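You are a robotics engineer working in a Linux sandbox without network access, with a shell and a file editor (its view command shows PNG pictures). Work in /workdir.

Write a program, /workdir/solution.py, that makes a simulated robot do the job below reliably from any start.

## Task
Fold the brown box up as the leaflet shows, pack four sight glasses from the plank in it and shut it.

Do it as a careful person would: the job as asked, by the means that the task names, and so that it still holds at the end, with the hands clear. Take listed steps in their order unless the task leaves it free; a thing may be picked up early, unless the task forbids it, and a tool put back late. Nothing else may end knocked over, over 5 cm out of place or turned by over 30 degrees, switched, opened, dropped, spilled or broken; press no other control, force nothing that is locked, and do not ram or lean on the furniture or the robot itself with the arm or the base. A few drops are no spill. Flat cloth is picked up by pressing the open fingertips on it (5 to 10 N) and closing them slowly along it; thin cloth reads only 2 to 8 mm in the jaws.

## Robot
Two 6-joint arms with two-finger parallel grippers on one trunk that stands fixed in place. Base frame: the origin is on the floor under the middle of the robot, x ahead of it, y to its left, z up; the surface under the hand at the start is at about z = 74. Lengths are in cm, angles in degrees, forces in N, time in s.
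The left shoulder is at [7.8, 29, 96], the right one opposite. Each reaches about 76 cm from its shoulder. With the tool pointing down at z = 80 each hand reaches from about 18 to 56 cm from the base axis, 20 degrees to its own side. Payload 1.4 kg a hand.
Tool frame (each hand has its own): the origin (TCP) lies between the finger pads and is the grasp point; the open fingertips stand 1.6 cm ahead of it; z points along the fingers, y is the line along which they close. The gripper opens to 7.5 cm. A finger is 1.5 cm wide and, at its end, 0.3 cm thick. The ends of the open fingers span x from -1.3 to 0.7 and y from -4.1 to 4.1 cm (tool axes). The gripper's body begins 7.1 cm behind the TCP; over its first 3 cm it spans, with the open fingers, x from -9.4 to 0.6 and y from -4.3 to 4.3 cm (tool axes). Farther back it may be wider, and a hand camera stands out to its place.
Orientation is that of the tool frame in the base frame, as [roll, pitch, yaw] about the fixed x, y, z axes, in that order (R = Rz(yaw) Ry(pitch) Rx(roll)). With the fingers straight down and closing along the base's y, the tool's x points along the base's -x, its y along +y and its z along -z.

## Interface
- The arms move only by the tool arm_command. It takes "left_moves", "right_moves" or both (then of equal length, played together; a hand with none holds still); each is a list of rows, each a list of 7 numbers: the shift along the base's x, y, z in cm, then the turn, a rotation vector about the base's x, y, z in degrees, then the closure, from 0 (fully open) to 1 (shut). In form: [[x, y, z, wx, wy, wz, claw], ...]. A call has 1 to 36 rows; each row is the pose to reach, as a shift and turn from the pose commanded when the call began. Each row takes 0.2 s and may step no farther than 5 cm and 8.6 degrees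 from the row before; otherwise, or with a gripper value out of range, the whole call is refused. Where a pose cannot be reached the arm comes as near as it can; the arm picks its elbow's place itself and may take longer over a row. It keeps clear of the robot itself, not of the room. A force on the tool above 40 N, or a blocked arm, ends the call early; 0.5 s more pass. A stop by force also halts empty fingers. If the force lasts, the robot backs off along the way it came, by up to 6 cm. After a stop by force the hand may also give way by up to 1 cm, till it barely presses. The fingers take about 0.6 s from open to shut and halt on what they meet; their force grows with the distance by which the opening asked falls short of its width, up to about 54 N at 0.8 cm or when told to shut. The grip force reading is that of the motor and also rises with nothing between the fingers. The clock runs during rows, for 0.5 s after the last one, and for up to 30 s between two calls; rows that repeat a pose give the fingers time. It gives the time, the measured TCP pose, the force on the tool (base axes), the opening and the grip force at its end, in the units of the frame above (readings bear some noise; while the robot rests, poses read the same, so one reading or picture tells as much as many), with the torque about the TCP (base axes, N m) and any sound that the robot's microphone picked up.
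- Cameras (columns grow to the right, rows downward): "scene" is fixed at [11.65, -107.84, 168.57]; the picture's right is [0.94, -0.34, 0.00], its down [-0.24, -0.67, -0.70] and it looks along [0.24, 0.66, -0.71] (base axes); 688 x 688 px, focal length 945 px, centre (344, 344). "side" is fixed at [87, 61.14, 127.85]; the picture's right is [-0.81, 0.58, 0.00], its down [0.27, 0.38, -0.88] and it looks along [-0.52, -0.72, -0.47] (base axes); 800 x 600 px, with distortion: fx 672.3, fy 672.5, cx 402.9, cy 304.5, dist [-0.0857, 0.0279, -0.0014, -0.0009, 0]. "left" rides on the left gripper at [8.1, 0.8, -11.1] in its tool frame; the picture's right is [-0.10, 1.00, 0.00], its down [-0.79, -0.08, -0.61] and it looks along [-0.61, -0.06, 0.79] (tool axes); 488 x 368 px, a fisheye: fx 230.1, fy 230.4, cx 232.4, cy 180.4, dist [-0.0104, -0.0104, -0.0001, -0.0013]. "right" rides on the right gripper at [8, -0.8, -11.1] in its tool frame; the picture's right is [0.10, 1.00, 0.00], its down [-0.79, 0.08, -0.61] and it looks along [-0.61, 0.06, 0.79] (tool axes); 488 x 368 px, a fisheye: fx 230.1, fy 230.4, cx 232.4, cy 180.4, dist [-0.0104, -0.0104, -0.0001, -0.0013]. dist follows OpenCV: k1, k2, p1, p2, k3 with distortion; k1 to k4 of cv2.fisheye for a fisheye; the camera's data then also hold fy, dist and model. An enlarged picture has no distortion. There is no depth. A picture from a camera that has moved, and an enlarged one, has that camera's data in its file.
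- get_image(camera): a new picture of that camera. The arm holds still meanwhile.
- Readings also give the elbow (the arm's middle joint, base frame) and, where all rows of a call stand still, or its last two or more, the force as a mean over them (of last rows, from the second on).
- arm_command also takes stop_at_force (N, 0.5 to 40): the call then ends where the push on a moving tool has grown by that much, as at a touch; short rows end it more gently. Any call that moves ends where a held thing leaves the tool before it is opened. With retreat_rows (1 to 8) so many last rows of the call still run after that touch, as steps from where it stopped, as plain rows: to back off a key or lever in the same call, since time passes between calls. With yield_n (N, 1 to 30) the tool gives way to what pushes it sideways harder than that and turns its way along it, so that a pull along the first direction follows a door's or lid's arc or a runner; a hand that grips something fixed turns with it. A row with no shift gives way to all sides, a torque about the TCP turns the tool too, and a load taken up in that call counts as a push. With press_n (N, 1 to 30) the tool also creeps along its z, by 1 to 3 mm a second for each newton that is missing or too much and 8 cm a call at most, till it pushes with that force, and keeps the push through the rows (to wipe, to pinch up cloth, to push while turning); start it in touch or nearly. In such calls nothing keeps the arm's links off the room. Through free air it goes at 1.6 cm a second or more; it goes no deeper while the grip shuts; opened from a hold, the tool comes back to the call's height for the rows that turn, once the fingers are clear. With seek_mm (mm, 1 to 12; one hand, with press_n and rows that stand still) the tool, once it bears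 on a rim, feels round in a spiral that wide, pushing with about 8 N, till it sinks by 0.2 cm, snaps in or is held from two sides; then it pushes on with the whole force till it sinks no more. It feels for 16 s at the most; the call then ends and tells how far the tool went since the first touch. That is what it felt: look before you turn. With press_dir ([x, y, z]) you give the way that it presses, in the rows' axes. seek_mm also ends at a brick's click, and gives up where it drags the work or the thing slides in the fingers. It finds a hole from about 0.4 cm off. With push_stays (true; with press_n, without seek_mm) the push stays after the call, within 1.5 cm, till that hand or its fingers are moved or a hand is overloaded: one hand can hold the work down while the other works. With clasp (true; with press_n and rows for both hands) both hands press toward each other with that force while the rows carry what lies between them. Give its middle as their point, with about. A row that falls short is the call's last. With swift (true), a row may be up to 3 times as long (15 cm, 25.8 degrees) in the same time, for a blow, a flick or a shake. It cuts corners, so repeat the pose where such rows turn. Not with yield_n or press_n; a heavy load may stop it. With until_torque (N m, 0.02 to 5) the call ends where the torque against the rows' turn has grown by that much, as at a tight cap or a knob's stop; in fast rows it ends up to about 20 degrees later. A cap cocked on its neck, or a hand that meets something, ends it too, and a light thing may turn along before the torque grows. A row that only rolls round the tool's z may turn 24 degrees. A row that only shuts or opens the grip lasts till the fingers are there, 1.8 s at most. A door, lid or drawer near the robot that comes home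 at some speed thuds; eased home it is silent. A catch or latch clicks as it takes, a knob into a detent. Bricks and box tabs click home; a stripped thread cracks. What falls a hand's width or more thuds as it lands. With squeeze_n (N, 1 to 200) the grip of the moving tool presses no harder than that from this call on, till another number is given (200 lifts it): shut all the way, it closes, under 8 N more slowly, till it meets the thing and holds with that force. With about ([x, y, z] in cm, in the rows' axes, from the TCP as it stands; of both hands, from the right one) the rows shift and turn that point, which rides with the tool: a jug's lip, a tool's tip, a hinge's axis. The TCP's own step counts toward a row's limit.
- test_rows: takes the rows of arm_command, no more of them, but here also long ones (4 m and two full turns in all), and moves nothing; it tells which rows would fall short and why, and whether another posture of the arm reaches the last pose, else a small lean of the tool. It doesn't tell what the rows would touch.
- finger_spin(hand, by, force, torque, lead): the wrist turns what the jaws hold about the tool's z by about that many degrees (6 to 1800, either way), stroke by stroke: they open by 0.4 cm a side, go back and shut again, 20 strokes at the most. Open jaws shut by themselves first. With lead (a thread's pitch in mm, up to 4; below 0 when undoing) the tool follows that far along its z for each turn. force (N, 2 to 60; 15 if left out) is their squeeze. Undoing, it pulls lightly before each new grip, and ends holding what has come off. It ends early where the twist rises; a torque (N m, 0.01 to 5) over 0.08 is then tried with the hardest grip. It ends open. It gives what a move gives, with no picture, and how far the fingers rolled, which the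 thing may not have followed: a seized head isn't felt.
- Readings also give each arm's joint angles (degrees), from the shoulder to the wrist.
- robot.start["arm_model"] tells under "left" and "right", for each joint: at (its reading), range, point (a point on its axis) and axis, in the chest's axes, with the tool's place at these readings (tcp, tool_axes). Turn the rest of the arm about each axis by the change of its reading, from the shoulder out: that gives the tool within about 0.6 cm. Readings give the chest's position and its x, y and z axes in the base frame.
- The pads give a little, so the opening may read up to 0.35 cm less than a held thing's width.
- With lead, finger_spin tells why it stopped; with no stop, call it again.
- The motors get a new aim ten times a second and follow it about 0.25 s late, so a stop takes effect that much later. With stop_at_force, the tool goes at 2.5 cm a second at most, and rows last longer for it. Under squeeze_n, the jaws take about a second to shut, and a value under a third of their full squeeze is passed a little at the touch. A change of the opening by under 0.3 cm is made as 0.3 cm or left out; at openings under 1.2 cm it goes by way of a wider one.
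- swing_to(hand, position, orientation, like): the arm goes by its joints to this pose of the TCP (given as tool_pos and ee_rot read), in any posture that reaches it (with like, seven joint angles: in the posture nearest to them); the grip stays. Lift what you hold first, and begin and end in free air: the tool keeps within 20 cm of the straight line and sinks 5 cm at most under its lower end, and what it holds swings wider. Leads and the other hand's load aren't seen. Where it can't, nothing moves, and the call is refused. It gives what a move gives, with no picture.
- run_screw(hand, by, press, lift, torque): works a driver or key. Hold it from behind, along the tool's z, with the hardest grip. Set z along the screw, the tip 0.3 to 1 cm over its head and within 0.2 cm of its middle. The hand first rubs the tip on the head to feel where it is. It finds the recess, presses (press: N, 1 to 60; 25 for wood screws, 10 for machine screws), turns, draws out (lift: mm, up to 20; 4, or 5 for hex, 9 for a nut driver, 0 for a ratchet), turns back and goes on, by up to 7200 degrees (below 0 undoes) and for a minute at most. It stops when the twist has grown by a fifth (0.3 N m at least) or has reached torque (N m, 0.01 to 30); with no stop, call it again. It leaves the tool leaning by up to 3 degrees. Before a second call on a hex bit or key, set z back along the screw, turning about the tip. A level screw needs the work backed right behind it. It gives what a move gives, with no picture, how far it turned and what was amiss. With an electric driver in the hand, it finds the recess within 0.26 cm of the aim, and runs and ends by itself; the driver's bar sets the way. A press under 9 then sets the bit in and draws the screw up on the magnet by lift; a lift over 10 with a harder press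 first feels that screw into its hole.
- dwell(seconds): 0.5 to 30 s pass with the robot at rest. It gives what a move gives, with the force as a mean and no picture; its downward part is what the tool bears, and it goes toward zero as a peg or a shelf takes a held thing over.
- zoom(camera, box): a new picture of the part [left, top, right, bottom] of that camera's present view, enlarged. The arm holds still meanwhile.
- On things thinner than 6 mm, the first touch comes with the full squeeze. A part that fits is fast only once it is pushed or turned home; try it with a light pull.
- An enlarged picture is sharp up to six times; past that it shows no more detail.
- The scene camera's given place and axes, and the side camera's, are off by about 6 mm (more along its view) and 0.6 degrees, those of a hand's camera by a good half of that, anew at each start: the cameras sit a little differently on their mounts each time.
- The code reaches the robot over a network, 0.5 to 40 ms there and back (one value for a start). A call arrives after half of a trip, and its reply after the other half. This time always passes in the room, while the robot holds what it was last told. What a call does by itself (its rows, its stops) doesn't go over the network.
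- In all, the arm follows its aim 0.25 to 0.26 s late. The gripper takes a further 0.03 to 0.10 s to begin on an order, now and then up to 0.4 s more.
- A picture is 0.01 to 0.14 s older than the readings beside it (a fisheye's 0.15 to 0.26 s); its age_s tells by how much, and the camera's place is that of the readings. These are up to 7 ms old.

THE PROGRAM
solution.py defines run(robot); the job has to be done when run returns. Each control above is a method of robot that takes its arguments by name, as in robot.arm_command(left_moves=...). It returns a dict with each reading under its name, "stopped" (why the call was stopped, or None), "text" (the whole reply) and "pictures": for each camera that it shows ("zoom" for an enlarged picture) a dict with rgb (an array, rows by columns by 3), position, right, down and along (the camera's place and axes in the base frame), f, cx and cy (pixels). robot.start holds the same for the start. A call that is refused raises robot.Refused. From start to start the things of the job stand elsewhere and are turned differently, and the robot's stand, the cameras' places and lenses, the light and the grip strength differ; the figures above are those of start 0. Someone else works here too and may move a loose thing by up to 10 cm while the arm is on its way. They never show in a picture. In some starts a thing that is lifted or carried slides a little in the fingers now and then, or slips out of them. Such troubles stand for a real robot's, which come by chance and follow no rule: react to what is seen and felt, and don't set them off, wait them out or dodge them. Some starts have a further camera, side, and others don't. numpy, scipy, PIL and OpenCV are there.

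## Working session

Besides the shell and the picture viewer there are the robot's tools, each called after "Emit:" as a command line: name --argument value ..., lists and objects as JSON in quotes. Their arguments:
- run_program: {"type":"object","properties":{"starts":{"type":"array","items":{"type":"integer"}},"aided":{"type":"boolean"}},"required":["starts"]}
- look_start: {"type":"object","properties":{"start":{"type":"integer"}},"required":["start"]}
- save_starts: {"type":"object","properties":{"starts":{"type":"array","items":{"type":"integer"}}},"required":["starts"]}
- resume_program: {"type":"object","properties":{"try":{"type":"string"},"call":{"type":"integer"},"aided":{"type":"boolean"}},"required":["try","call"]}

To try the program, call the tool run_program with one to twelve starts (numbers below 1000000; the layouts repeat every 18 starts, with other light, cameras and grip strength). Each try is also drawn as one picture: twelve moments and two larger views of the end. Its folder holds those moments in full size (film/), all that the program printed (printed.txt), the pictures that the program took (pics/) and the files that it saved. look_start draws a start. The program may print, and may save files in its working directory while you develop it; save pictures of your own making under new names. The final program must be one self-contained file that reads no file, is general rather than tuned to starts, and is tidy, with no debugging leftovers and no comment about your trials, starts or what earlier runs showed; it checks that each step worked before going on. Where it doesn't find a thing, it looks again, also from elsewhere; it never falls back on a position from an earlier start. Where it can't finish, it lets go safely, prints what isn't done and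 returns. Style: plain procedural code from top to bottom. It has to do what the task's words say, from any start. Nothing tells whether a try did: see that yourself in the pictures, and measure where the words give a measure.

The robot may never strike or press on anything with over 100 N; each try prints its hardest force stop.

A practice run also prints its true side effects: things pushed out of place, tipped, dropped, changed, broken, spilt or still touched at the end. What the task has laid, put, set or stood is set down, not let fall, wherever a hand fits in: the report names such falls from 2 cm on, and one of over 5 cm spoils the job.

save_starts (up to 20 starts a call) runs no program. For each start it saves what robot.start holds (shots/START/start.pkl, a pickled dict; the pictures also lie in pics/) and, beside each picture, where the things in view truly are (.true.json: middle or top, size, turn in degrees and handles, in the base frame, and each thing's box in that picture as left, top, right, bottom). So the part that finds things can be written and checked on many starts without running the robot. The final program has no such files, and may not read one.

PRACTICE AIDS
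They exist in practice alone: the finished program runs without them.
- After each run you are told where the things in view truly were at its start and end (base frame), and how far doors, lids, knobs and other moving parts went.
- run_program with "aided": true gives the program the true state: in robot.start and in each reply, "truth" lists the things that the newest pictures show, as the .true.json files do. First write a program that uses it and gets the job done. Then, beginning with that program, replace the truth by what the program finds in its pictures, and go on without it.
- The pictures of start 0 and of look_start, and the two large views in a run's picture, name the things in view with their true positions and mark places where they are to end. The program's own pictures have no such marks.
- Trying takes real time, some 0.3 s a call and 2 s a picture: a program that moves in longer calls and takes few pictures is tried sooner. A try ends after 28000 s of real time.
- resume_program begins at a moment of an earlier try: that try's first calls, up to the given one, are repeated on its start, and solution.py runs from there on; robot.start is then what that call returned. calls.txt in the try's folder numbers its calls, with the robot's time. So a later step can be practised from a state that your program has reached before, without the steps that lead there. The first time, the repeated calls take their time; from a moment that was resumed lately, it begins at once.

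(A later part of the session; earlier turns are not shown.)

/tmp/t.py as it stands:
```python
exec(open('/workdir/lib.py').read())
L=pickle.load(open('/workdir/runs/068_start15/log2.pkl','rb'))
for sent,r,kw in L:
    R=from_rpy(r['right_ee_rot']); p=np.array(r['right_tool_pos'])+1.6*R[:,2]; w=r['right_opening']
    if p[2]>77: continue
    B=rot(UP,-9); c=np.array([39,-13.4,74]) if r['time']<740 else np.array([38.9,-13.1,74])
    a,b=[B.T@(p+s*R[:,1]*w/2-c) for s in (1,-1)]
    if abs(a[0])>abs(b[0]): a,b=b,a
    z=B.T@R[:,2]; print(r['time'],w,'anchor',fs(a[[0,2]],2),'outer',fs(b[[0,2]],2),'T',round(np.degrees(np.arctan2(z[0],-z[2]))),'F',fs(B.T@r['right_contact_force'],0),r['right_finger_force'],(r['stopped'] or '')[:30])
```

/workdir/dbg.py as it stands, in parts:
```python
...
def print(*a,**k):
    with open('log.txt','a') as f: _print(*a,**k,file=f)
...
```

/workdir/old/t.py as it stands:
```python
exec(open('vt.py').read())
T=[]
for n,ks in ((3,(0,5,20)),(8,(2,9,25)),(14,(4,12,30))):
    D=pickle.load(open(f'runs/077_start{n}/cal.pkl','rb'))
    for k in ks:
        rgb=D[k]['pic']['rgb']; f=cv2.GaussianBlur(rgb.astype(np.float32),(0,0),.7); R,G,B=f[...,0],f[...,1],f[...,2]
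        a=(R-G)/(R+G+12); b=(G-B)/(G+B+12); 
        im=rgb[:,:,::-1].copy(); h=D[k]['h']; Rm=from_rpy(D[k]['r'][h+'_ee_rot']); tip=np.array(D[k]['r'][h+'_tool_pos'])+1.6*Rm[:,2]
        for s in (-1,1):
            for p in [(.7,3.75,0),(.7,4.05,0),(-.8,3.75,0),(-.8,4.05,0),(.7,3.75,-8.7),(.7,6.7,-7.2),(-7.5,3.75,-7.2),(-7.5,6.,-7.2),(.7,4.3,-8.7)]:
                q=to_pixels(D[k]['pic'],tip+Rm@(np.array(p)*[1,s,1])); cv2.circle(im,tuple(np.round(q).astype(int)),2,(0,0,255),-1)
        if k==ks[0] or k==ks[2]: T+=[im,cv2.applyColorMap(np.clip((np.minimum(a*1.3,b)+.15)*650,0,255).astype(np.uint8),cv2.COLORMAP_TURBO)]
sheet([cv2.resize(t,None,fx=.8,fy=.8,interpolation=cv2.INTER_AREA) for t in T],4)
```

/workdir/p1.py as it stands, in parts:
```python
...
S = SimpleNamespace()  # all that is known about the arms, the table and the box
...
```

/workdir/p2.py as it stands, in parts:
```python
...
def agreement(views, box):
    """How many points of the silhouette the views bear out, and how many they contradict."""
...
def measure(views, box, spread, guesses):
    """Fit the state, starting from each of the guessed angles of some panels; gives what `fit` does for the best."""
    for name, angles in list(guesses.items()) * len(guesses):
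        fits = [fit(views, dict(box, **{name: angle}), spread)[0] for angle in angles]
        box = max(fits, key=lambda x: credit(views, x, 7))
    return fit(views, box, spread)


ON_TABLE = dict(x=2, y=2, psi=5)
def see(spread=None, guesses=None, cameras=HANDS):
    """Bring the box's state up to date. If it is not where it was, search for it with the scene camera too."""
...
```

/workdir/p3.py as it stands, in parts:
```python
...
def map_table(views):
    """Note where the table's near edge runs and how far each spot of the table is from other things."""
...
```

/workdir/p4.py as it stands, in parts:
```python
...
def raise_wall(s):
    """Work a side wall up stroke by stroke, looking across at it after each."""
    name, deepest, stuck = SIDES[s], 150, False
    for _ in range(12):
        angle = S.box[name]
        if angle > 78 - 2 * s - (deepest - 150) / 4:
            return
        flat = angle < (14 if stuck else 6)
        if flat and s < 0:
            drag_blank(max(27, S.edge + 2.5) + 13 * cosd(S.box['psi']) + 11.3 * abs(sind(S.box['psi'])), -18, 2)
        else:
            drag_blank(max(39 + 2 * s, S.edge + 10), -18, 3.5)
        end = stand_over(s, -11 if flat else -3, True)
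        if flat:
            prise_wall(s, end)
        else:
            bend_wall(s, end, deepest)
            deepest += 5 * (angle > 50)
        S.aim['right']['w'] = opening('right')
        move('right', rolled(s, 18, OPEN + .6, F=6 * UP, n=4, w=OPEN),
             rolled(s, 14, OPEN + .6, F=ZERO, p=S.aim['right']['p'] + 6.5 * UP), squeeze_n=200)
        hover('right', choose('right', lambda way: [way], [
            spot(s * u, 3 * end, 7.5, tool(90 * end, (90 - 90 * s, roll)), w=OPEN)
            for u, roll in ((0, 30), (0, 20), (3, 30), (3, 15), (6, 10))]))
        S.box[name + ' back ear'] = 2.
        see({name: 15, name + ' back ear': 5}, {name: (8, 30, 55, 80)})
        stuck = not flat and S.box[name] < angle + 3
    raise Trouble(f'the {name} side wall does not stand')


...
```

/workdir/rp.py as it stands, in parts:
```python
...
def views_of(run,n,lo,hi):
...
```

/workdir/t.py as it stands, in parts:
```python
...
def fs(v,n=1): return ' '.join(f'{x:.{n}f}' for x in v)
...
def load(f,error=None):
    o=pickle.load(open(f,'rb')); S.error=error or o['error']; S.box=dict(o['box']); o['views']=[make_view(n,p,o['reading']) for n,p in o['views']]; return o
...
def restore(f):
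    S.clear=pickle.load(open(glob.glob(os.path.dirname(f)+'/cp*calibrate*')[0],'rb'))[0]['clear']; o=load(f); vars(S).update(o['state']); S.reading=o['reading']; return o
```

```bash
cd /workdir; python - <<'E'
import pickle,numpy as np
R=[r for i in (0,1) for r in pickle.load(open(f'/tmp/reg{i}.pkl','rb')) if 't' in r]; print(len(R))
t=np.array([r['t'] for r in R])
for k in 'ab':
    x=np.array([r[k] for r in R],float); e=x[:,:3]-t
    print(k,'sure',x[:,3].mean(),'wall err pct',np.nanpercentile(e[:,0],[0,5,50,95,100]).round(1),'ears',np.nanpercentile(abs(e[:,1:]),[50,95,100],axis=0).round(1).T)
for r in R:
    if min(r['t'][1:])<-4 or abs(r['a'][0]-r['t'][0])>9 or abs(r['b'][0]-r['t'][0])>9: print(r['f'][5:],r['name'],round(r['before']),np.round(r['t']),np.round(r['a']),np.round(r['b']))
E
grep -h "held" runs/10[345]_start*/log.txt | grep -E "(Ffe|Fbe|Nfe|Nbe) -" | cut -c1-260 | head -20; grep -h "raise_wall" runs/10[345]_start*/log.txt | grep -E "(Ffe|Fbe|Nfe|Nbe) -" | cut -c1-200 | head
```

```text
144
a sure 1.0 wall err pct [-72.8  -2.4   1.1   5.8  10.3] ears [[ 1.4  8.  13.1]
 [ 0.4  4.4  8.4]]
b sure 1.0 wall err pct [-15.1  -3.1   1.2   6.8  39.3] ears [[ 1.7  7.2 17.8]
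 [ 0.8  4.3 10.1]]
103_start41/look0470.pkl far 60 [86. -8. -8.] [13.  1.  0.  1.] [87. -6. -8.  1.]
103_start45/look0283.pkl near 55 [84. -0. -5.] [86.  2.  0.  1.] [86.  1. -4.  1.]
103_start50/look0257.pkl near 73 [85. -2. -6.] [88. -1.  0.  1.] [87. -1. -5.  1.]
104_start56/look0150.pkl near 18 [30. 10. -0.] [40.  2.  0.  1.] [37.  5.  1.  1.]
104_start59/look0222.pkl near 24 [64.  7. -0.] [49.  3.  0.  1.] [49.  5. -0.  1.]
104_start61/look0248.pkl near 69 [85. -6. -8.] [88. -5.  0.  1.] [88. -5. -7.  1.]
104_start61/look0454.pkl far 72 [86. -6. -7.] [86. -4.  0.  1.] [86. -5. -7.  1.]
104_start68/look0223.pkl near 66 [86. -7. -8.] [88. -5.  0.  1.] [88. -5. -8.  1.]
104_start71/look0157.pkl near 15 [22. 10. -0.] [32.  3.  0.  1.] [31.  6. -5.  1.]
104_start71/look0395.pkl far 25 [27.  5.  0.] [27.  6.  0.  1.] [ 43.  -4. -10.   1.]
105_start59/look0250.pkl near 75 [85. -1. -6.] [88. -1.  0.  1.] [88. -2. -6.  1.]
105_start59/look0342.pkl far 10 [27.  7.  1.] [30.  2.  0.  1.] [67. -2. -6.  1.]
105_start83/look0457.pkl far 70 [86. -6. -7.] [86. -5.  0.  1.] [87. -6. -7.  1.]
bend 60 gap 4.4 w 4.72 3.94/19 2.92/21 1.95/21 2.21/20 == held #219 t296 box 39.0 -18.7 -18 (e -0.37 -0.11 0.4) N 142 Nfe -17 Nbe -17
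bend 31 gap 2.9 w 6.58 6.25/19 5.56/21 4.6/20 4.0/20 3.64/22 3.23/21 2.86/19 2.38/22 1.71/19 1.44/18 == held #346 t446 box 42.2 -19.0 -15 (e 0.11 -0.16 0.3) F 137 Ffe -5 Fbe -4
bend 39 gap 3.2 w 6.28 5.3/18 3.76/22 2.06/22 1.69/22 == held #188 t249 box 39.9 -17.1 12 (e -0.28 -0.28 0.0) N 138 Nfe -7 Nbe -7
bend 41 gap 3.3 w 3.71 3.16/21 2.44/20 0.6/16 1.61/18 == held #277 t370 box 39.4 -25.8 21 (e -0.20 0.18 -0.5) N 137 Nfe -4 Nbe -5
bend 35 gap 3.0 w 6.66 5.89/18 5.03/22 2.1/11 1.55/18 == held #545 t662 box 37.5 -25.2 -2 (e 0.78 0.08 -0.2) F 134 Fbe -0
bend 48 gap 3.7 w 4.03 3.38/20 3.08/23 1.82/14 1.63/21 == held #240 t323 box 40.4 -19.0 -36 (e -1.00 0.37 1.0) N 138 Nfe -6 Nbe -7
bend 60 gap 4.4 w 4.71 4.33/23 3.27/16 2.24/16 1.86/23 == held #464 t573 box 38.2 -13.6 -21 (e -0.41 -0.23 0.9) F 145 Ffe -25 Fbe -25
bend 65 gap 4.5 w 5.02 4.32/18 2.99/14 1.94/16 2.19/20 == held #304 t394 box 38.8 -13.9 35 (e 0.06 -0.86 -0.3) N 134 Nfe -0
bend 60 gap 4.4 w 4.74 4.26/20 3.93/25 2.5/16 2.28/20 == held #277 t350 box 38.9 -21.0 -32 (e 0.11 0.49 0.7) N 138 Nfe -8 Nbe -8
bend 54 gap 4.0 w 4.35 3.94/21 3.45/23 2.37/13 2.02/14 == held #540 t654 box 37.0 -19.6 -4 (e 0.56 0.44 0.0) F 143 Ffe -19 Fbe -20
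bend 55 gap 4.1 w 4.78 4.58/20 3.84/15 2.47/20 2.11/18 == held #277 t359 box 36.1 -21.7 -29 (e 1.49 0.57 0.8) N 143 Nfe -19 Nbe -19
bend 44 gap 3.5 w 4.03 3.42/21 3.05/22 1.69/16 1.74/18 == held #357 t457 box 38.9 -20.3 -6 (e -0.73 0.41 0.6) F 142 Ffe -17 Fbe -17
bend 70 gap 4.5 w 5.07 4.22/20 2.92/19 2.0/18 2.11/21 == held #309 t391 box 39.1 -19.7 4 (e -0.25 -0.08 -0.2) N 136 Nfe -5 Nbe -5
bend 62 gap 4.5 w 5.03 4.48/20 3.18/14 2.11/16 2.22/20 == held #570 t689 box 36.3 -20.1 -3 (e 1.66 0.03 -1.7) F 137 Ffe -6 Fbe -6
bend 63 gap 4.5 w 5.07 4.17/21 3.25/16 2.55/19 2.32/21 == held #201 t279 box 38.9 -22.4 -16 (e 0.04 -0.07 -1.1) N 142 Nfe -16 Nbe -16
bend 32 gap 2.9 w 6.33 5.91/20 5.26/22 3.05/22 2.44/23 1.88/23 1.46/22 == held #319 t417 box 40.9 -21.1 0 (e 0.44 -0.20 -1.0) F 135 Fbe -1
bend 62 gap 4.5 w 5.1 4.28/20 3.32/16 1.68/12 2.2/20 == held #460 t564 box 39.6 -20.4 -7 (e 1.34 0.64 -0.1) F 137 Ffe -6 Fbe -6
bend 73 gap 4.5 w 5.0 4.1/20 3.05/19 2.25/22 2.05/18 == held #251 t330 box 39.6 -14.1 -4 (e -0.44 0.34 0.4) N 143 Nfe -21 Nbe -22
bend 52 gap 3.9 w 4.36 4.03/19 2.9/18 1.91/16 1.88/18 == held #496 t587 box 38.1 -18.4 -11 (e 1.24 -0.02 -0.4) F 140 Ffe -11 Fbe -11
bend 37 gap 3.1 w 6.33 5.78/22 4.65/16 2.25/17 1.46/24 == held #176 t230 box 39.0 -17.3 14 (e -0.04 -0.09 0.4) N 133 Nbe -0
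== see raise_wall:1217 #224 t302 box 39.0 -18.7 -18 (e -0.38 -0.15 0.5) N 83(85) Nfe -4(0) Nbe -1(-0)
== see raise_wall:1217 #352 t453 box 42.2 -19.0 -15 (e -0.25 -0.08 0.2) F 81(78) Ffe -1(0) Fbe 2(3)
== see raise_wall:1217 #194 t256 box 39.9 -17.1 12 (e -0.23 -0.22 -0.3) N 81(85) Nfe -0(0) Nbe 0(2)
== see raise_wall:1217 #282 t376 box 39.4 -25.8 21 (e -0.32 0.12 -0.6) N 80(83) Nfe 0(0) Nbe -1(0)
== see raise_wall:1217 #248 t331 box 40.4 -19.0 -36 (e -0.90 -0.03 0.3) N 81(84) Nfe -0(0) Nbe -0(1)
== see raise_wall:1217 #470 t580 box 38.2 -13.6 -21 (e -0.83 0.07 1.1) F 86(10) Ffe -8(0) Fbe -8(5)
== see raise_wall:1217 #283 t358 box 38.9 -21.0 -32 (e 0.21 0.52 0.2) N 82(85) Nfe -0(0) Nbe 0(0)
== see raise_wall:1217 #548 t663 box 37.0 -19.6 -4 (e 0.41 0.45 -0.1) F 84(83) Ffe -5(0) Fbe -2(-1)
== see raise_wall:1217 #283 t366 box 36.1 -21.7 -29 (e 1.18 0.80 0.6) N 84(86) Nfe -5(0) Nbe -0(2)
== see raise_wall:1217 #363 t464 box 38.9 -20.3 -6 (e -0.83 0.34 0.7) F 84(81) Ffe -3(0) Fbe -1(1)
```

```bash
cd /workdir && cat > z26.py <<'E'
exec(open('rp.py').read())
import re
R=[]
dirs=sorted(glob.glob('runs/10[345]_start*'))[int(sys.argv[1])::2]
for d in dirs:
  for k in re.findall(r'== see raise_wall:\d+ #(\d+)',open(d+'/log.txt').read()):
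    f=max(g for g in glob.glob(d+'/look*.pkl') if int(g[-8:-4])<=int(k))
    o=pickle.load(open(f,'rb')); b0=o['box']; t=o['stale']
    name='far' if t.get('far',0)>3 or b0['near']>76 and t.get('near',0)>76 and b0['near back ear']!=2. else 'near'
    if b0[name]<=45 or len(o['views'])!=2 or o['views'][0][0]!='left': continue
    o=restore(f)
    ears=[name+' back ear',name+' front ear']
    row=dict(f=f,name=name,before=S.box[name],t=[t.get(k,np.nan) for k in (name,*ears)])
    a=measure(o['views'],S.box,{**ON_TABLE,name:15,ears[0]:5},{name:(8,30,55,80)})
    b=measure(o['views'],{**S.box,**dict.fromkeys(ears,-6.)},{**ON_TABLE,name:15,ears[0]:9,ears[1]:9},{name:(55,80)})
    row.update(a=[a[0][k] for k in (name,*ears)]+[a[2]],b=[b[0][k] for k in (name,*ears)]+[b[2]])
    R.append(row)
pickle.dump(R,open(f'/tmp/reg{sys.argv[1]}.pkl','wb'))
E
export OMP_NUM_THREADS=1 OPENBLAS_NUM_THREADS=1; time (python z26.py 0 & python z26.py 1; wait)
python - <<'E'
import pickle,numpy as np
R=[r for i in (0,1) for r in pickle.load(open(f'/tmp/reg{i}.pkl','rb')) if 't' in r]; print(len(R))
t=np.array([r['t'] for r in R])
for k in 'ab':
    x=np.array([r[k] for r in R],float); e=x[:,:3]-t
    print(k,'sure',x[:,3].mean(),'wall err pct',np.nanpercentile(e[:,0],[0,5,50,95,100]).round(1),'ears',np.nanpercentile(abs(e[:,1:]),[50,95,100],axis=0).round(1).T)
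for r in R:
    if min(r['t'][1:])<-9 or abs(r['a'][0]-r['t'][0])>6 or abs(r['b'][0]-r['t'][0])>6 or r['t'][0]<r['before']: print(r['f'][5:],r['name'],round(r['before']),np.round(r['t']),np.round(r['a']),np.round(r['b']))
E
cat > z25.py <<'E'
exec(open('rp.py').read())
box,S.error=pickle.load(open('/tmp/cal62rel.pkl','rb'))
S.box=box
V=views_of(106,100,62,111); map_table(V)
for lo,x,y,psi,far in ((510,38.8,-19.8,-4.6,65),(551,37.5,-20.2,-2,73)):
    g=views_of(106,100,lo,lo+1); ears=['far back ear','far front ear']
    b,_,sure=measure(g,{**box,'x':x,'y':y,'psi':psi,'near':82,'far':far,**dict.fromkeys(ears,-6.)},{**ON_TABLE,'far':15,**dict.fromkeys(ears,9)},{'far':(55,80)})
    print(lo,sure,fs([b[k] for k in ('x','y','psi','near','far',*ears)]),[tuple(map(int,agreement([v],b))) for v in g])
E
python z25.py
```

```text
62
a sure 1.0 wall err pct [-72.8  -3.4   0.9   3.3   4.7] ears [[ 1.1  3.4  8.9]
 [ 1.   8.4 10.9]]
b sure 1.0 wall err pct [-4.1 -2.6  1.1  3.3  4.8] ears [[ 1.   2.5  3.3]
 [ 0.5  3.5 12.5]]
103_start42/look0485.pkl far 46 [66.  5. -0.] [41.  1.  0.  1.] [65.  4. -1.  1.]
104_start57/look0268.pkl near 73 [73.  7. -1.] [76.  8.  0.  1.] [76.  8. -1.  1.]
104_start60/look0526.pkl far 74 [ 87. -10. -10.] [87. -3.  0.  1.] [ 87.  -9. -10.   1.]
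104_start62/look0295.pkl near 64 [ 87. -10. -11.] [88. -9.  0.  1.] [ 88. -10. -10.   1.]
104_start70/look0417.pkl far 68 [ 87. -10. -10.] [88. -8.  0.  1.] [ 88. -10. -11.   1.]
103_start41/look0470.pkl far 60 [86. -8. -8.] [13.  1.  0.  1.] [87. -6. -8.  1.]
105_start83/look0281.pkl near 78 [77.  2. -1.] [79.  2.  0.  1.] [79.  2. -0.  1.]
510 True 37.4 -20.2 -2.1 82.0 74.7 5.2 -3.0 [(490, 0), (138, 4)]
551 True 37.3 -20.2 -1.9 82.0 90.1 -19.2 -21.5 [(487, 0), (156, 8)]
real	0m56.024s
user	1m33.005s
sys	0m0.823s
```

```bash
cd /workdir && python - <<'E'
s=open('p4.py').read()
a="""        S.box[name + ' back ear'] = 2.
        see({name: 15, name + ' back ear': 5}, {name: (8, 30, 55, 80)})
"""
b="""        back_ear, front_ear = name + ' back ear', name + ' front ear'
        if angle > 45:  # a stroke from this high bends the ears outward
            S.box.update({back_ear: -6., front_ear: -6.})
            see({name: 15, back_ear: 9, front_ear: 9}, {name: (55, 80)})
        else:
            S.box[back_ear] = 2.
            see({name: 15, back_ear: 5}, {name: (8, 30, 55, 80)})
"""
assert a in s
open('p4.py','w').write(s.replace(a,b))
E
sed -n 150,400p p5.py; cat p6.py
```

```text
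            press('right', 23, 2)
            wait(4)
            peek('sunk'), show('', 'right')  # dev
        lift('right')
        stand_by('right')
        if tabs_home():
            return let_go('left')
    raise Trouble('the tabs of the inner wall have not clicked home')


def make_front():
    if not tabs_home():
        if S.retries and inner_wall_angle() < 40:  # an ear has stood in the front wall's way
            S.box.update({name: min(S.box[name], EAR_IN - 1) for name in EARS if 'front' in name})
            turn_ears_in()
        roll_front()
        click_tabs()
    S.box.update({name: 90. for name in EARS if 'front' in name}, front=90., top=86., inner=94., far=89., near=89.)


# ------------------------------------------------------------------------------------- the lid's wings and its tuck

FLAPS = {  # where the fingertips take a flap in the flat drawing, how far it is rolled, the tool's camera and heading
    'far wing': (10, -25.35, 120, ((180, 90), (165, 75))),
    'near wing': (-10, -25.35, 120, ((0, 90), (345, 75), (155, 65), (140, 50))),
    'tuck': (0, -30.85, 112, ((145, 55), (135, 45)))}
CREASED, UPRIGHT = 30, 84  # the least angles that the tuck and the wings are to keep
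PROPPED = dict(x=1, y=1, z=.7, psi=3, pitch=3, roll=3, back=3, lid=2)


def propped(stance):
    """The box frame for a stance: the place x, y, z of the front wall's foot, then psi and pitch."""
    B = rot(UP, stance[..., 3]) @ rot(EX, -stance[..., 4])
    return B, stance[..., :3] + TABLE * UP - 8.8 * B[..., 1]


def at_flap(name, T, angle, back=0, **more):
    """A waypoint that takes a flap by its faces, or stands back from that."""
    R, t = panel_frames(dict(S.box, **{name: angle}))[name]
    return dict(p=t + R @ ([*FLAPS[name][:2], CARD / 2] - back * T[:, 2]), R=R @ T, **more)


def best_stance(name):
    """The stance of the tray in the left hand, and the right tool's turn, that leave most room to roll a flap."""
    (B0, origin0), most = box_frame(S.box), FLAPS[name][2]
    card = (in_room(S.box, RIM[::12], RIM_PANEL[::12]) - origin0) @ B0

    def merit(stances, T):
        B, origin = propped(stances)
        rooms = []
        for hand, waypoints in (('left', [S.aim['left']]), ('right', [at_flap(name, T, *x) for x in (
                (0, 5.5), (0, 0), (most / 2, 0), (.75 * most, 0), (most, 0), (60, 5.5))])):
            p, R = tip_poses(waypoints)
            q = motors_for(hand, origin[:, None] + (p - origin0) @ B0 @ np.swapaxes(B, 1, 2), B[:, None] @ B0.T @ R)
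            rooms.append(reach_room(hand, q).min(1))
            if hand == 'left':
                body = balls(hand, q[:, 0], 1)[:, 16:, 2] - BALL_RADIUS[16:]
                rooms.append(3 * (body.min(1) - TABLE - 2.5))
        points = origin[:, None] + card @ np.swapaxes(B, 1, 2)
        beside = np.where(points[..., 2] < TABLE + 4, clearance(points), S.edge + 38 - points[..., 0])
        rooms += [4 * (beside.min(1) - .5), 1.5 * shelf_gap(points).min(1)]
        return np.min(rooms, 0)

    chance, found = np.random.default_rng(0), []
    for (camera, heading), z in product(FLAPS[name][3], (.3, 5.5)):
        T = tool(camera, (heading, 90))
        low, high = np.array([(34, -20, z, -65, 22), (54, 2 + z, z, 10, 55)])
        stances = chance.uniform(low, high, (500, 5))
        for scatter in (.08, .04, .02):
            best = stances[np.argsort(-merit(stances, T))[:8]]
            stances = np.clip(best + scatter * (high - low) * chance.normal(size=(20, 8, 5)), low, high).reshape(-1, 5)
        room = merit(best[:1], T)[0]
        found.append((min(room, 4.5) - z / 2.5 + room / 50, best[0], T, room))
    print(name, max(found, key=lambda f: f[0])[3].round(1), max(found, key=lambda f: f[0])[1].round(0), max(found, key=lambda f: f[0])[2][:, 0].round(1))  # dev
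    return max(found, key=lambda f: f[0])[1:3]


def take_stance(stance):
    """Move the tray in the left hand to a stance, with the lid well off the table on the way."""
    now = np.array([*point(0, 8.8, 0) - TABLE * UP, S.box['psi'], S.box['pitch']])
    up, over = now.copy(), stance.copy()
    up[2] = over[2] = max(now[2], stance[2], .6)
    up[4], over[4] = max(now[4], 22), max(stance[4], 22)
    move('left', *carried('left', [frame_numbers(*propped(x)) for x in (up, over, stance)]), step=2.5, turn=6)
    trim('left')


def crease_flap(name):
    """Take a flap of the raised lid by its faces and roll it about its crease."""
    hand, most = 'right', FLAPS[name][2]
    park(hand)
    stance, T = best_stance(name)
    take_stance(stance)
    watch(hand, at_flap(name, T, 0)['p'], range(180, 300, 20), (35, 50, 20), (22, 28))
    if not holds('left', 3 * CARD):
        raise Trouble('the box has slipped out of the fingers')
    see(PROPPED, cameras=(*HANDS, 'scene'))
    hover(hand, at_flap(name, T, 0, 5.5, w=7.))
    move(hand, at_flap(name, T, 0), step=1.5)
    trim(hand)
    move(hand, dict(w=0., n=7), squeeze_n=25)
    show(name, hand)  # dev
    move(hand, *(at_flap(name, T, angle) for angle in np.linspace(0, most, 9)[1:]), turn=6)
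    rolled_over = holds(hand, CARD)
    peek('rolled')  # dev
    move(hand, *(at_flap(name, T, angle) for angle in (97, 79, 61)))
    move(hand, dict(w=2.5, n=3), at_flap(name, T, 61, 5.5))
    S.box[name] = 56. * rolled_over


def crease_lid(names):
    """The left hand props the tray on its front edge, lid up, where the right hand can roll the lid's flaps."""
    place = free_place(max(38, S.edge + 11), -12, -8)
    pinch_front('left')
    try:
        for name in names * 2:
            if S.box[name] < CREASED:
                crease_flap(name)
    finally:
        park('right')
        if holds('left', 3 * CARD):
            foot = [place['x'], place['y'], 0] + 8.8 * rot(UP, place['psi'])[:, 1]
            take_stance(np.array([*foot, place['psi'], 0]))
        S.box.update(z=0., pitch=0., roll=0., back=0., lid=0.)
        let_go('left')
    stand_by('left')


def flatten_wing(s):
    """Come at a creased wing from outside and press it over flat on the lid."""
    hand, newtons = 'right', 21
    way = rolled(s, 6, OPEN)
    move(hand, dict(way, p=point(s * 5, -22, 4.5), w=OPEN), STILL)
    trim(hand, 1)
    move(hand, dict(p=point(s * 5, -22, 1.4)), STILL, step=1.5)
    land(hand, point(s * 3.3, -22, CARD), way['R'], way['at'], 1)
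    press(hand, newtons)
    for i, (w, roll) in enumerate(((6.4, 19), (5.3, 30), (4.1, 36), (3.2, 36), (2.6, 31), (2.1, 19), (2, 5))):
        F = keep_pressing(hand, newtons) + vector(3 * s * (i == 0), 0, 0)
        if not move(hand, rolled(s, roll, w, w=w, F=F, n=2), squeeze_n=30):
            break
    wait(1.5)
    peek('held')  # dev
    move(hand, rolled(s, 30, 3, w=3., F=8 * UP, n=2), rolled(s, 30, OPEN, w=OPEN, n=4),
         dict(p=S.aim[hand]['p'] + 7 * UP, F=ZERO), squeeze_n=200)


def stand_wing(s):
    """Press a wing over till a look from above shows that it springs back no farther than upright."""
    name = SIDES[s] + ' wing'
    for _ in range(4):
        stand_over(s, -22, spread={name: 15})
        views = look('right')
        S.box[name] = max(np.arange(12., 97, 6), key=lambda x: cover(views, dict(S.box, **{name: x})) + 2 * x)
        peek('wing', False)  # dev
        if S.box[name] >= UPRIGHT - 3 * S.retries:
            return
        if S.box[name] < CREASED:
            break
        flatten_wing(s)
        S.box[name] = 95.
    raise Trouble(f'the {name} of the lid has sprung back')


def fold_lid_flaps():
    flat = [name for name in FLAPS if S.box[name] < CREASED]
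    if flat:
        crease_lid(flat)
    for s in (-1, 1):
        stand_wing(s)
    take_stock('tuck')
    if S.box['tuck'] < CREASED - 3 * S.retries:
        raise Trouble('the tuck of the lid has sprung back')
    S.box.update({'far wing': 95., 'near wing': 95., 'tuck': 55.})


def bend_back_wall():
    """Tip the tray back over its back wall, which stays raised a little afterwards."""
    if S.box['back'] < 15:
        pinch_front('right')
        flat = dict(S.box)
        for _ in range(3):
            move('right', *carried('right', [tipped_back(flat, angle) for angle in (27, 54, 80)]), turn=6)
            peek('pitched'), show('', 'right')  # dev
            jammed = opening('right') > 1.15  # on an ear, which slips in as the wall lies down again
            move('right', *carried('right', [tipped_back(flat, angle) for angle in (54, 27, 0)]), turn=7)
            if not jammed:
                break
        let_go('right')
        S.box['back'] = 24.
        take_stock('back')
    if S.box['back'] < 15:
        raise Trouble('the back wall has sprung back')


# -------------------------------------------------------------------------------------------------------- packing

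PLACES = np.array([(3.3, -3.4), (-3.3, -3.4), (3.3, 3.1), (-3.3, 3.1),  # the best first
                   *product(np.arange(-4, 4.1, .5), np.arange(-4, 3.6, .5))])
GRASP_HEIGHT = .55  # of the fingertips over what a glass stands on
CARRY_HEIGHT = 5.3  # of a glass's foot over the table
CIRCLE = rot(UP, np.arange(0, 360, 10))[:, :, 0]
FINGER_EDGES = np.vstack([np.linspace((x, y, 0), (far, y, -7), 18)
                          for y in (-3.3, 3.3) for x, far in ((.6, .6), (0, -3.5), (-.8, -7.8))])


def in_box_frame(points):
    B, origin = box_frame(S.box)
    return (np.reshape(points, (-1, 3)) - origin) @ B


def off_middle(foot):
    """How far a glass stands from the middle of the box, along u or v."""
    return np.abs(in_box_frame(foot)[0, :2] + [0, .5]).max()


def glasses_in_box():
    """The glasses that stand well inside the box, and those that stand in the way of the lid's flaps."""
    watch('left', point(0, 2, 2), (110, 125, 140, 95), (65, 55), (36, 42))
    feet = find_glasses(see(dict(back=5))[0], CARD)
    print('in box', in_box_frame(feet)[:, :2].round(1).tolist())  # dev
    return [g for g in feet if off_middle(g) < 5.1], [g for g in feet if 5.1 <= off_middle(g) < 8]


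def loose_glasses(in_vain):
    """Look round the box for glasses, passing over the places where a closer look has found none."""
    for u, v in ((0, 24), (-12, 26), (12, 30), (0, 44), (0, 8), (0, -12)):
        watch('left', point(u, v, 2), (110, 125, 140, 155, 170, 95), (65, 55), (36, 42))
        feet = [g for g in find_glasses(*look('left'), PLANK_HEIGHT)
                if off_middle(g) > 9 and all(norm(g - miss) > 2 for miss in in_vain)]
        print('loose', np.round(feet, 1).tolist())  # dev
        if feet:
            return feet
    raise Trouble('there is no further glass to be seen')


def at_glass(foot, R, height=0, **more):
    """A waypoint at which the hand holds a glass that stands at this foot, or above that."""
    return dict(p=foot + (GRASP_HEIGHT + height) * UP, R=R, **more)


def way_of_carrying(foot, goal, glasses):
    """The least cramped way to carry a glass level to its place: how cramped, the hand, its turns at both ends."""
    rim = in_room(S.box, RIM, RIM_PANEL)
    rings = [g + GLASS_HEIGHT * UP + GLASS_RADIUS * CIRCLE for g in glasses if g is not foot]
    things = cKDTree(np.vstack([rim[rim[:, 2] > TABLE + 1], *rings]))
    offsets = np.arange(-110, 111, 10)

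    def best_turn(hand, lean, p):
        R = rot(UP, outward(hand, p) + offsets) @ tool(180, (0, lean))
        q = np.array([motors_for(hand, p + (GRASP_HEIGHT + height) * UP, R) for height in (0, 7)])
        body = (things.query(balls(hand, q[0], 6))[0] - BALL_RADIUS)[:, 16:].min(1)
        fingers = things.query(p + GRASP_HEIGHT * UP + FINGER_EDGES @ np.swapaxes(R, 1, 2))[0].min(1)
        shelf = [shelf_gap(tips[..., None, :] + 1.2 * FINGER_EDGES @ np.swapaxes(axes, -1, -2)).min((0, 2)) - .5
                 for tips, axes in (links(hand, q)[:2], pose_at(hand, q))]
        rooms = np.array([reach_room(hand, q).min(0) - S.retries, 2 * body, 4 * fingers - 1, np.minimum(*shelf)])
        cost = ((3.5 - rooms).clip(0) ** 2).sum(0) + np.abs(offsets) / 200
        return cost.min(), R[np.argmin(cost)]

    ways = []
    for hand, lean in product(HANDS, range(-13, 56, 5)):
        costs, turns = zip(*(best_turn(hand, lean, p) for p in (foot, goal)))
        ways.append((sum(costs) + abs(lean - 12) / 100 + 2 * (hand == 'right'), hand, *turns))
    return min(ways, key=lambda way: way[0])


def glass_near(hand, foot):
    """The foot of the glass that the hand's camera sees nearest to a place, if there is one close by."""
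    view, = look(hand)
    around = CIRCLE * (GLASS_RADIUS + .6)
    for floor in (PLANK_HEIGHT, CARD, 0):
        for g in find_glasses(view, floor):
            on_table = sample(view['table'], to_pixels(view, view['camera'], g + around)).mean() > .35
            on_card = norm(in_room(S.box, FACE, FACE_PANEL) - g).min() < 1.5
            if norm(g - foot) < 4 and floor == (CARD if on_card else 0 if on_table else PLANK_HEIGHT):
                return g
    return None


def holds_glass(hand):
    return 4.4 < opening(hand) < 5.8 and grip(hand) > 8


def close_in(hand, foot, R):
    """Hover over a glass and look from close by where its foot is; None if there is no glass."""
    for _ in range(3):
        hover(hand, at_glass(foot, R, 7, w=OPEN))
        expected, foot = foot, glass_near(hand, foot)
        if foot is None or norm(foot - expected) < 1.5:
            break
    return foot


def pick_glass(hand, foot, R):
    """Take a glass and lift it; tells whether the hand has it."""
    glass_truth(foot)  # dev
    move(hand, at_glass(foot, R, 2.5), STILL, step=2)
    trim(hand, 2)
    move(hand, at_glass(foot, R), STILL, step=1)
    trim(hand, 1)
    move(hand, dict(w=0., n=7), squeeze_n=25)
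    show('glass', hand)  # dev
    if holds_glass(hand):
        move(hand, at_glass(foot, R, TABLE + CARRY_HEIGHT - foot[2]), STILL, step=2)
        trim(hand, 1)
    return holds_glass(hand)


def set_glass(hand, place, R):
    """Carry the glass over its place in the box, look again, and set it down unless it has got lost."""
    for _ in range(3):
        goal = point(*place, CARD)
        move(hand, at_glass(goal, R, CARRY_HEIGHT - CARD), STILL, step=2.5, turn=6)
        trim(hand, 2)
        if not holds_glass(hand):
            return
        see()
        if norm(point(*place, CARD) - goal) < .8:
            move(hand, at_glass(goal, R, 1), step=1.2)
            move(hand, at_glass(goal, R), STILL, step=.4)
            show('set', hand)  # dev
            return
    raise Trouble('the box does not stay where it is')


def pack_glasses():
    in_vain = []
    for _ in range(10):
        packed, astray = glasses_in_box()
        if len(packed) >= 4:
            return
        gaps = cdist(PLACES, [(99, 99), *in_box_frame(packed)[:, :2]]).min(1)
        place = PLACES[np.argmax(np.minimum(gaps, 2 * GLASS_RADIUS + .6))]
        feet = astray or loose_glasses(in_vain)
        ways = [(*way_of_carrying(foot, point(*place, CARD), feet + packed), foot) for foot in feet]
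        _, hand, R, R_in_box, seen = min(ways, key=lambda way: max(way[0], 1) + norm(way[4] - BASE['left']) / 200)
        print('way', hand, f'{_:.1f}', fs(R[:, 2], 2), fs(seen))  # dev
        if hand == 'right':
            park('left')
        foot = close_in(hand, seen, R)
        if foot is None:
            in_vain.append(seen)
        elif pick_glass(hand, foot, R):
            set_glass(hand, place, R_in_box)
        let_go(hand, max(6.2, opening(hand)))
        if hand == 'right':
            stand_by(hand)
    raise Trouble('the four glasses are not all in the box')


# ------------------------------------------------------------------------------------------------ shutting the lid

ON_TOP = tool(165, (75, 25))  # the right tool's turn on the lid once that is nearly down


def on_lid(angle, distance, T):
    """A waypoint on the outer face of the lid, at this angle to the upright back wall."""
    return spot(0, -8.68 + distance * sind(angle) - .25 * cosd(angle),
                4.5 + distance * cosd(angle) + .25 * sind(angle), T)


def swing_lid(angle, distance):
    """Push the lid on to an angle with the right fingertips, this far from its crease."""
    through = move('right', on_lid(angle, distance, tool(165, (75, max(25, 45 - angle / 4)))), step=.7)
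    trim('right', 1)
    peek(f'L{angle}'), show('', 'right')  # dev
    if not through or norm(force('right')) > 24:
        raise Trouble('the lid jams')


def raise_lid():
    """The left hand keeps the box from sliding while the right one gets under the lid and stands the back wall up."""
    stop = tool(180, (270, 50))
    stand_by('right')
    approach('left', lambda: spot(0, 12, 8, stop, w=0.), spread=dict(back=5))
    move('left', spot(0, 11, 3.6), STILL)
    trim('left')
    move('left', spot(0, 9, 3.6), step=1)
    trim('left')
    T = choose('right', lambda T: [spot(0, v, z, T, w=0.) for v, z in ((-35, 10), (-33, 2.2), (-27.5, 2.2))],
               [tool(a + 90, (a, lean)) for lean in (55, 48) for a in (60, 45, 75, 30, 90, 105)], 1.6)
    hover('right', spot(0, -35, 10, T, w=0.))
    move('right', spot(0, -33, 2.2), STILL)
    trim('right')
    move('right', spot(0, -27.5, 2.2), spot(0, -27, 6), spot(0, -23, 10), spot(0, -15, 9), step=1.5)
    move('right', spot(0, -11, 7.5, tool(165, (75, 45))), spot(0, -9, 7.5), step=1)
    trim('right', 1)
    peek('up'), show('', 'right')  # dev
    for angle, distance in ((20, 4), (40, 5.5), (55, 7.5), (68, 9.5), (75, 10)):
        swing_lid(angle, distance)


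def tuck_in():
    """The left fingers push the tuck's edge in over the front wall, and the lid is brought down behind them."""
    guide = choose('left', lambda T: [spot(0, v, 5.3, T, w=0.) for v in (11.5, 7)],
                   [tool(180, (0, side), (270, lean)) for lean in (20, 28, 36) for side in (0, 15, 30)])
    move('left', spot(0, 12, 4), spot(0, 11.8, 5.4, guide), STILL)
    trim('left')
    move('left', spot(0, 9.3, 5.4), spot(0, 8.3, 5.4, F=(0, 3, 1)), step=.5)
    move('left', spot(0, 6.9, 5.3), step=.4)
    trim('left', 1)
    peek('guided'), show('', 'left'), show('', 'right')  # dev
    swing_lid(79, 10.2)
    move_hands({'left': [spot(0, 7.4, 5.2, n=3)], 'right': [dict(on_lid(82, 10.3, ON_TOP), n=3)]})
    trim('right', 1)
    move('left', spot(0, 11, 6, F=ZERO), spot(0, 13, 8), step=1)


def press_lid():
    """Press the lid home, and hold it there while its creases settle."""
    swing_lid(85, 10.8)
    swing_lid(88, 11.3)
    move('right', on_lid(90, 11.6, ON_TOP), step=.4)
    press('right', 12, 2)
    peek('pressed'), show('', 'right')  # dev
    wait(10)
    lift('right', 14)


def shut_lid():
    if S.box['back'] + S.box['lid'] < 160:
        raise_lid()
        tuck_in()
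    else:
        approach('right', lambda: dict(on_lid(68, 10, ON_TOP), w=0.))
    press_lid()
    S.box.update({name: 90. for name in PANELS if name != 'base'}, back=88.)
    for hand in HANDS:
        stand_by(hand)
    views = see(dict(lid=12, back=2))
    if S.box['back'] + S.box['lid'] < 175.5 or credit(views, dict(S.box, tuck=10.)) > credit(views, S.box) + 15:
        raise Trouble('the lid is not shut with its tuck inside')
```

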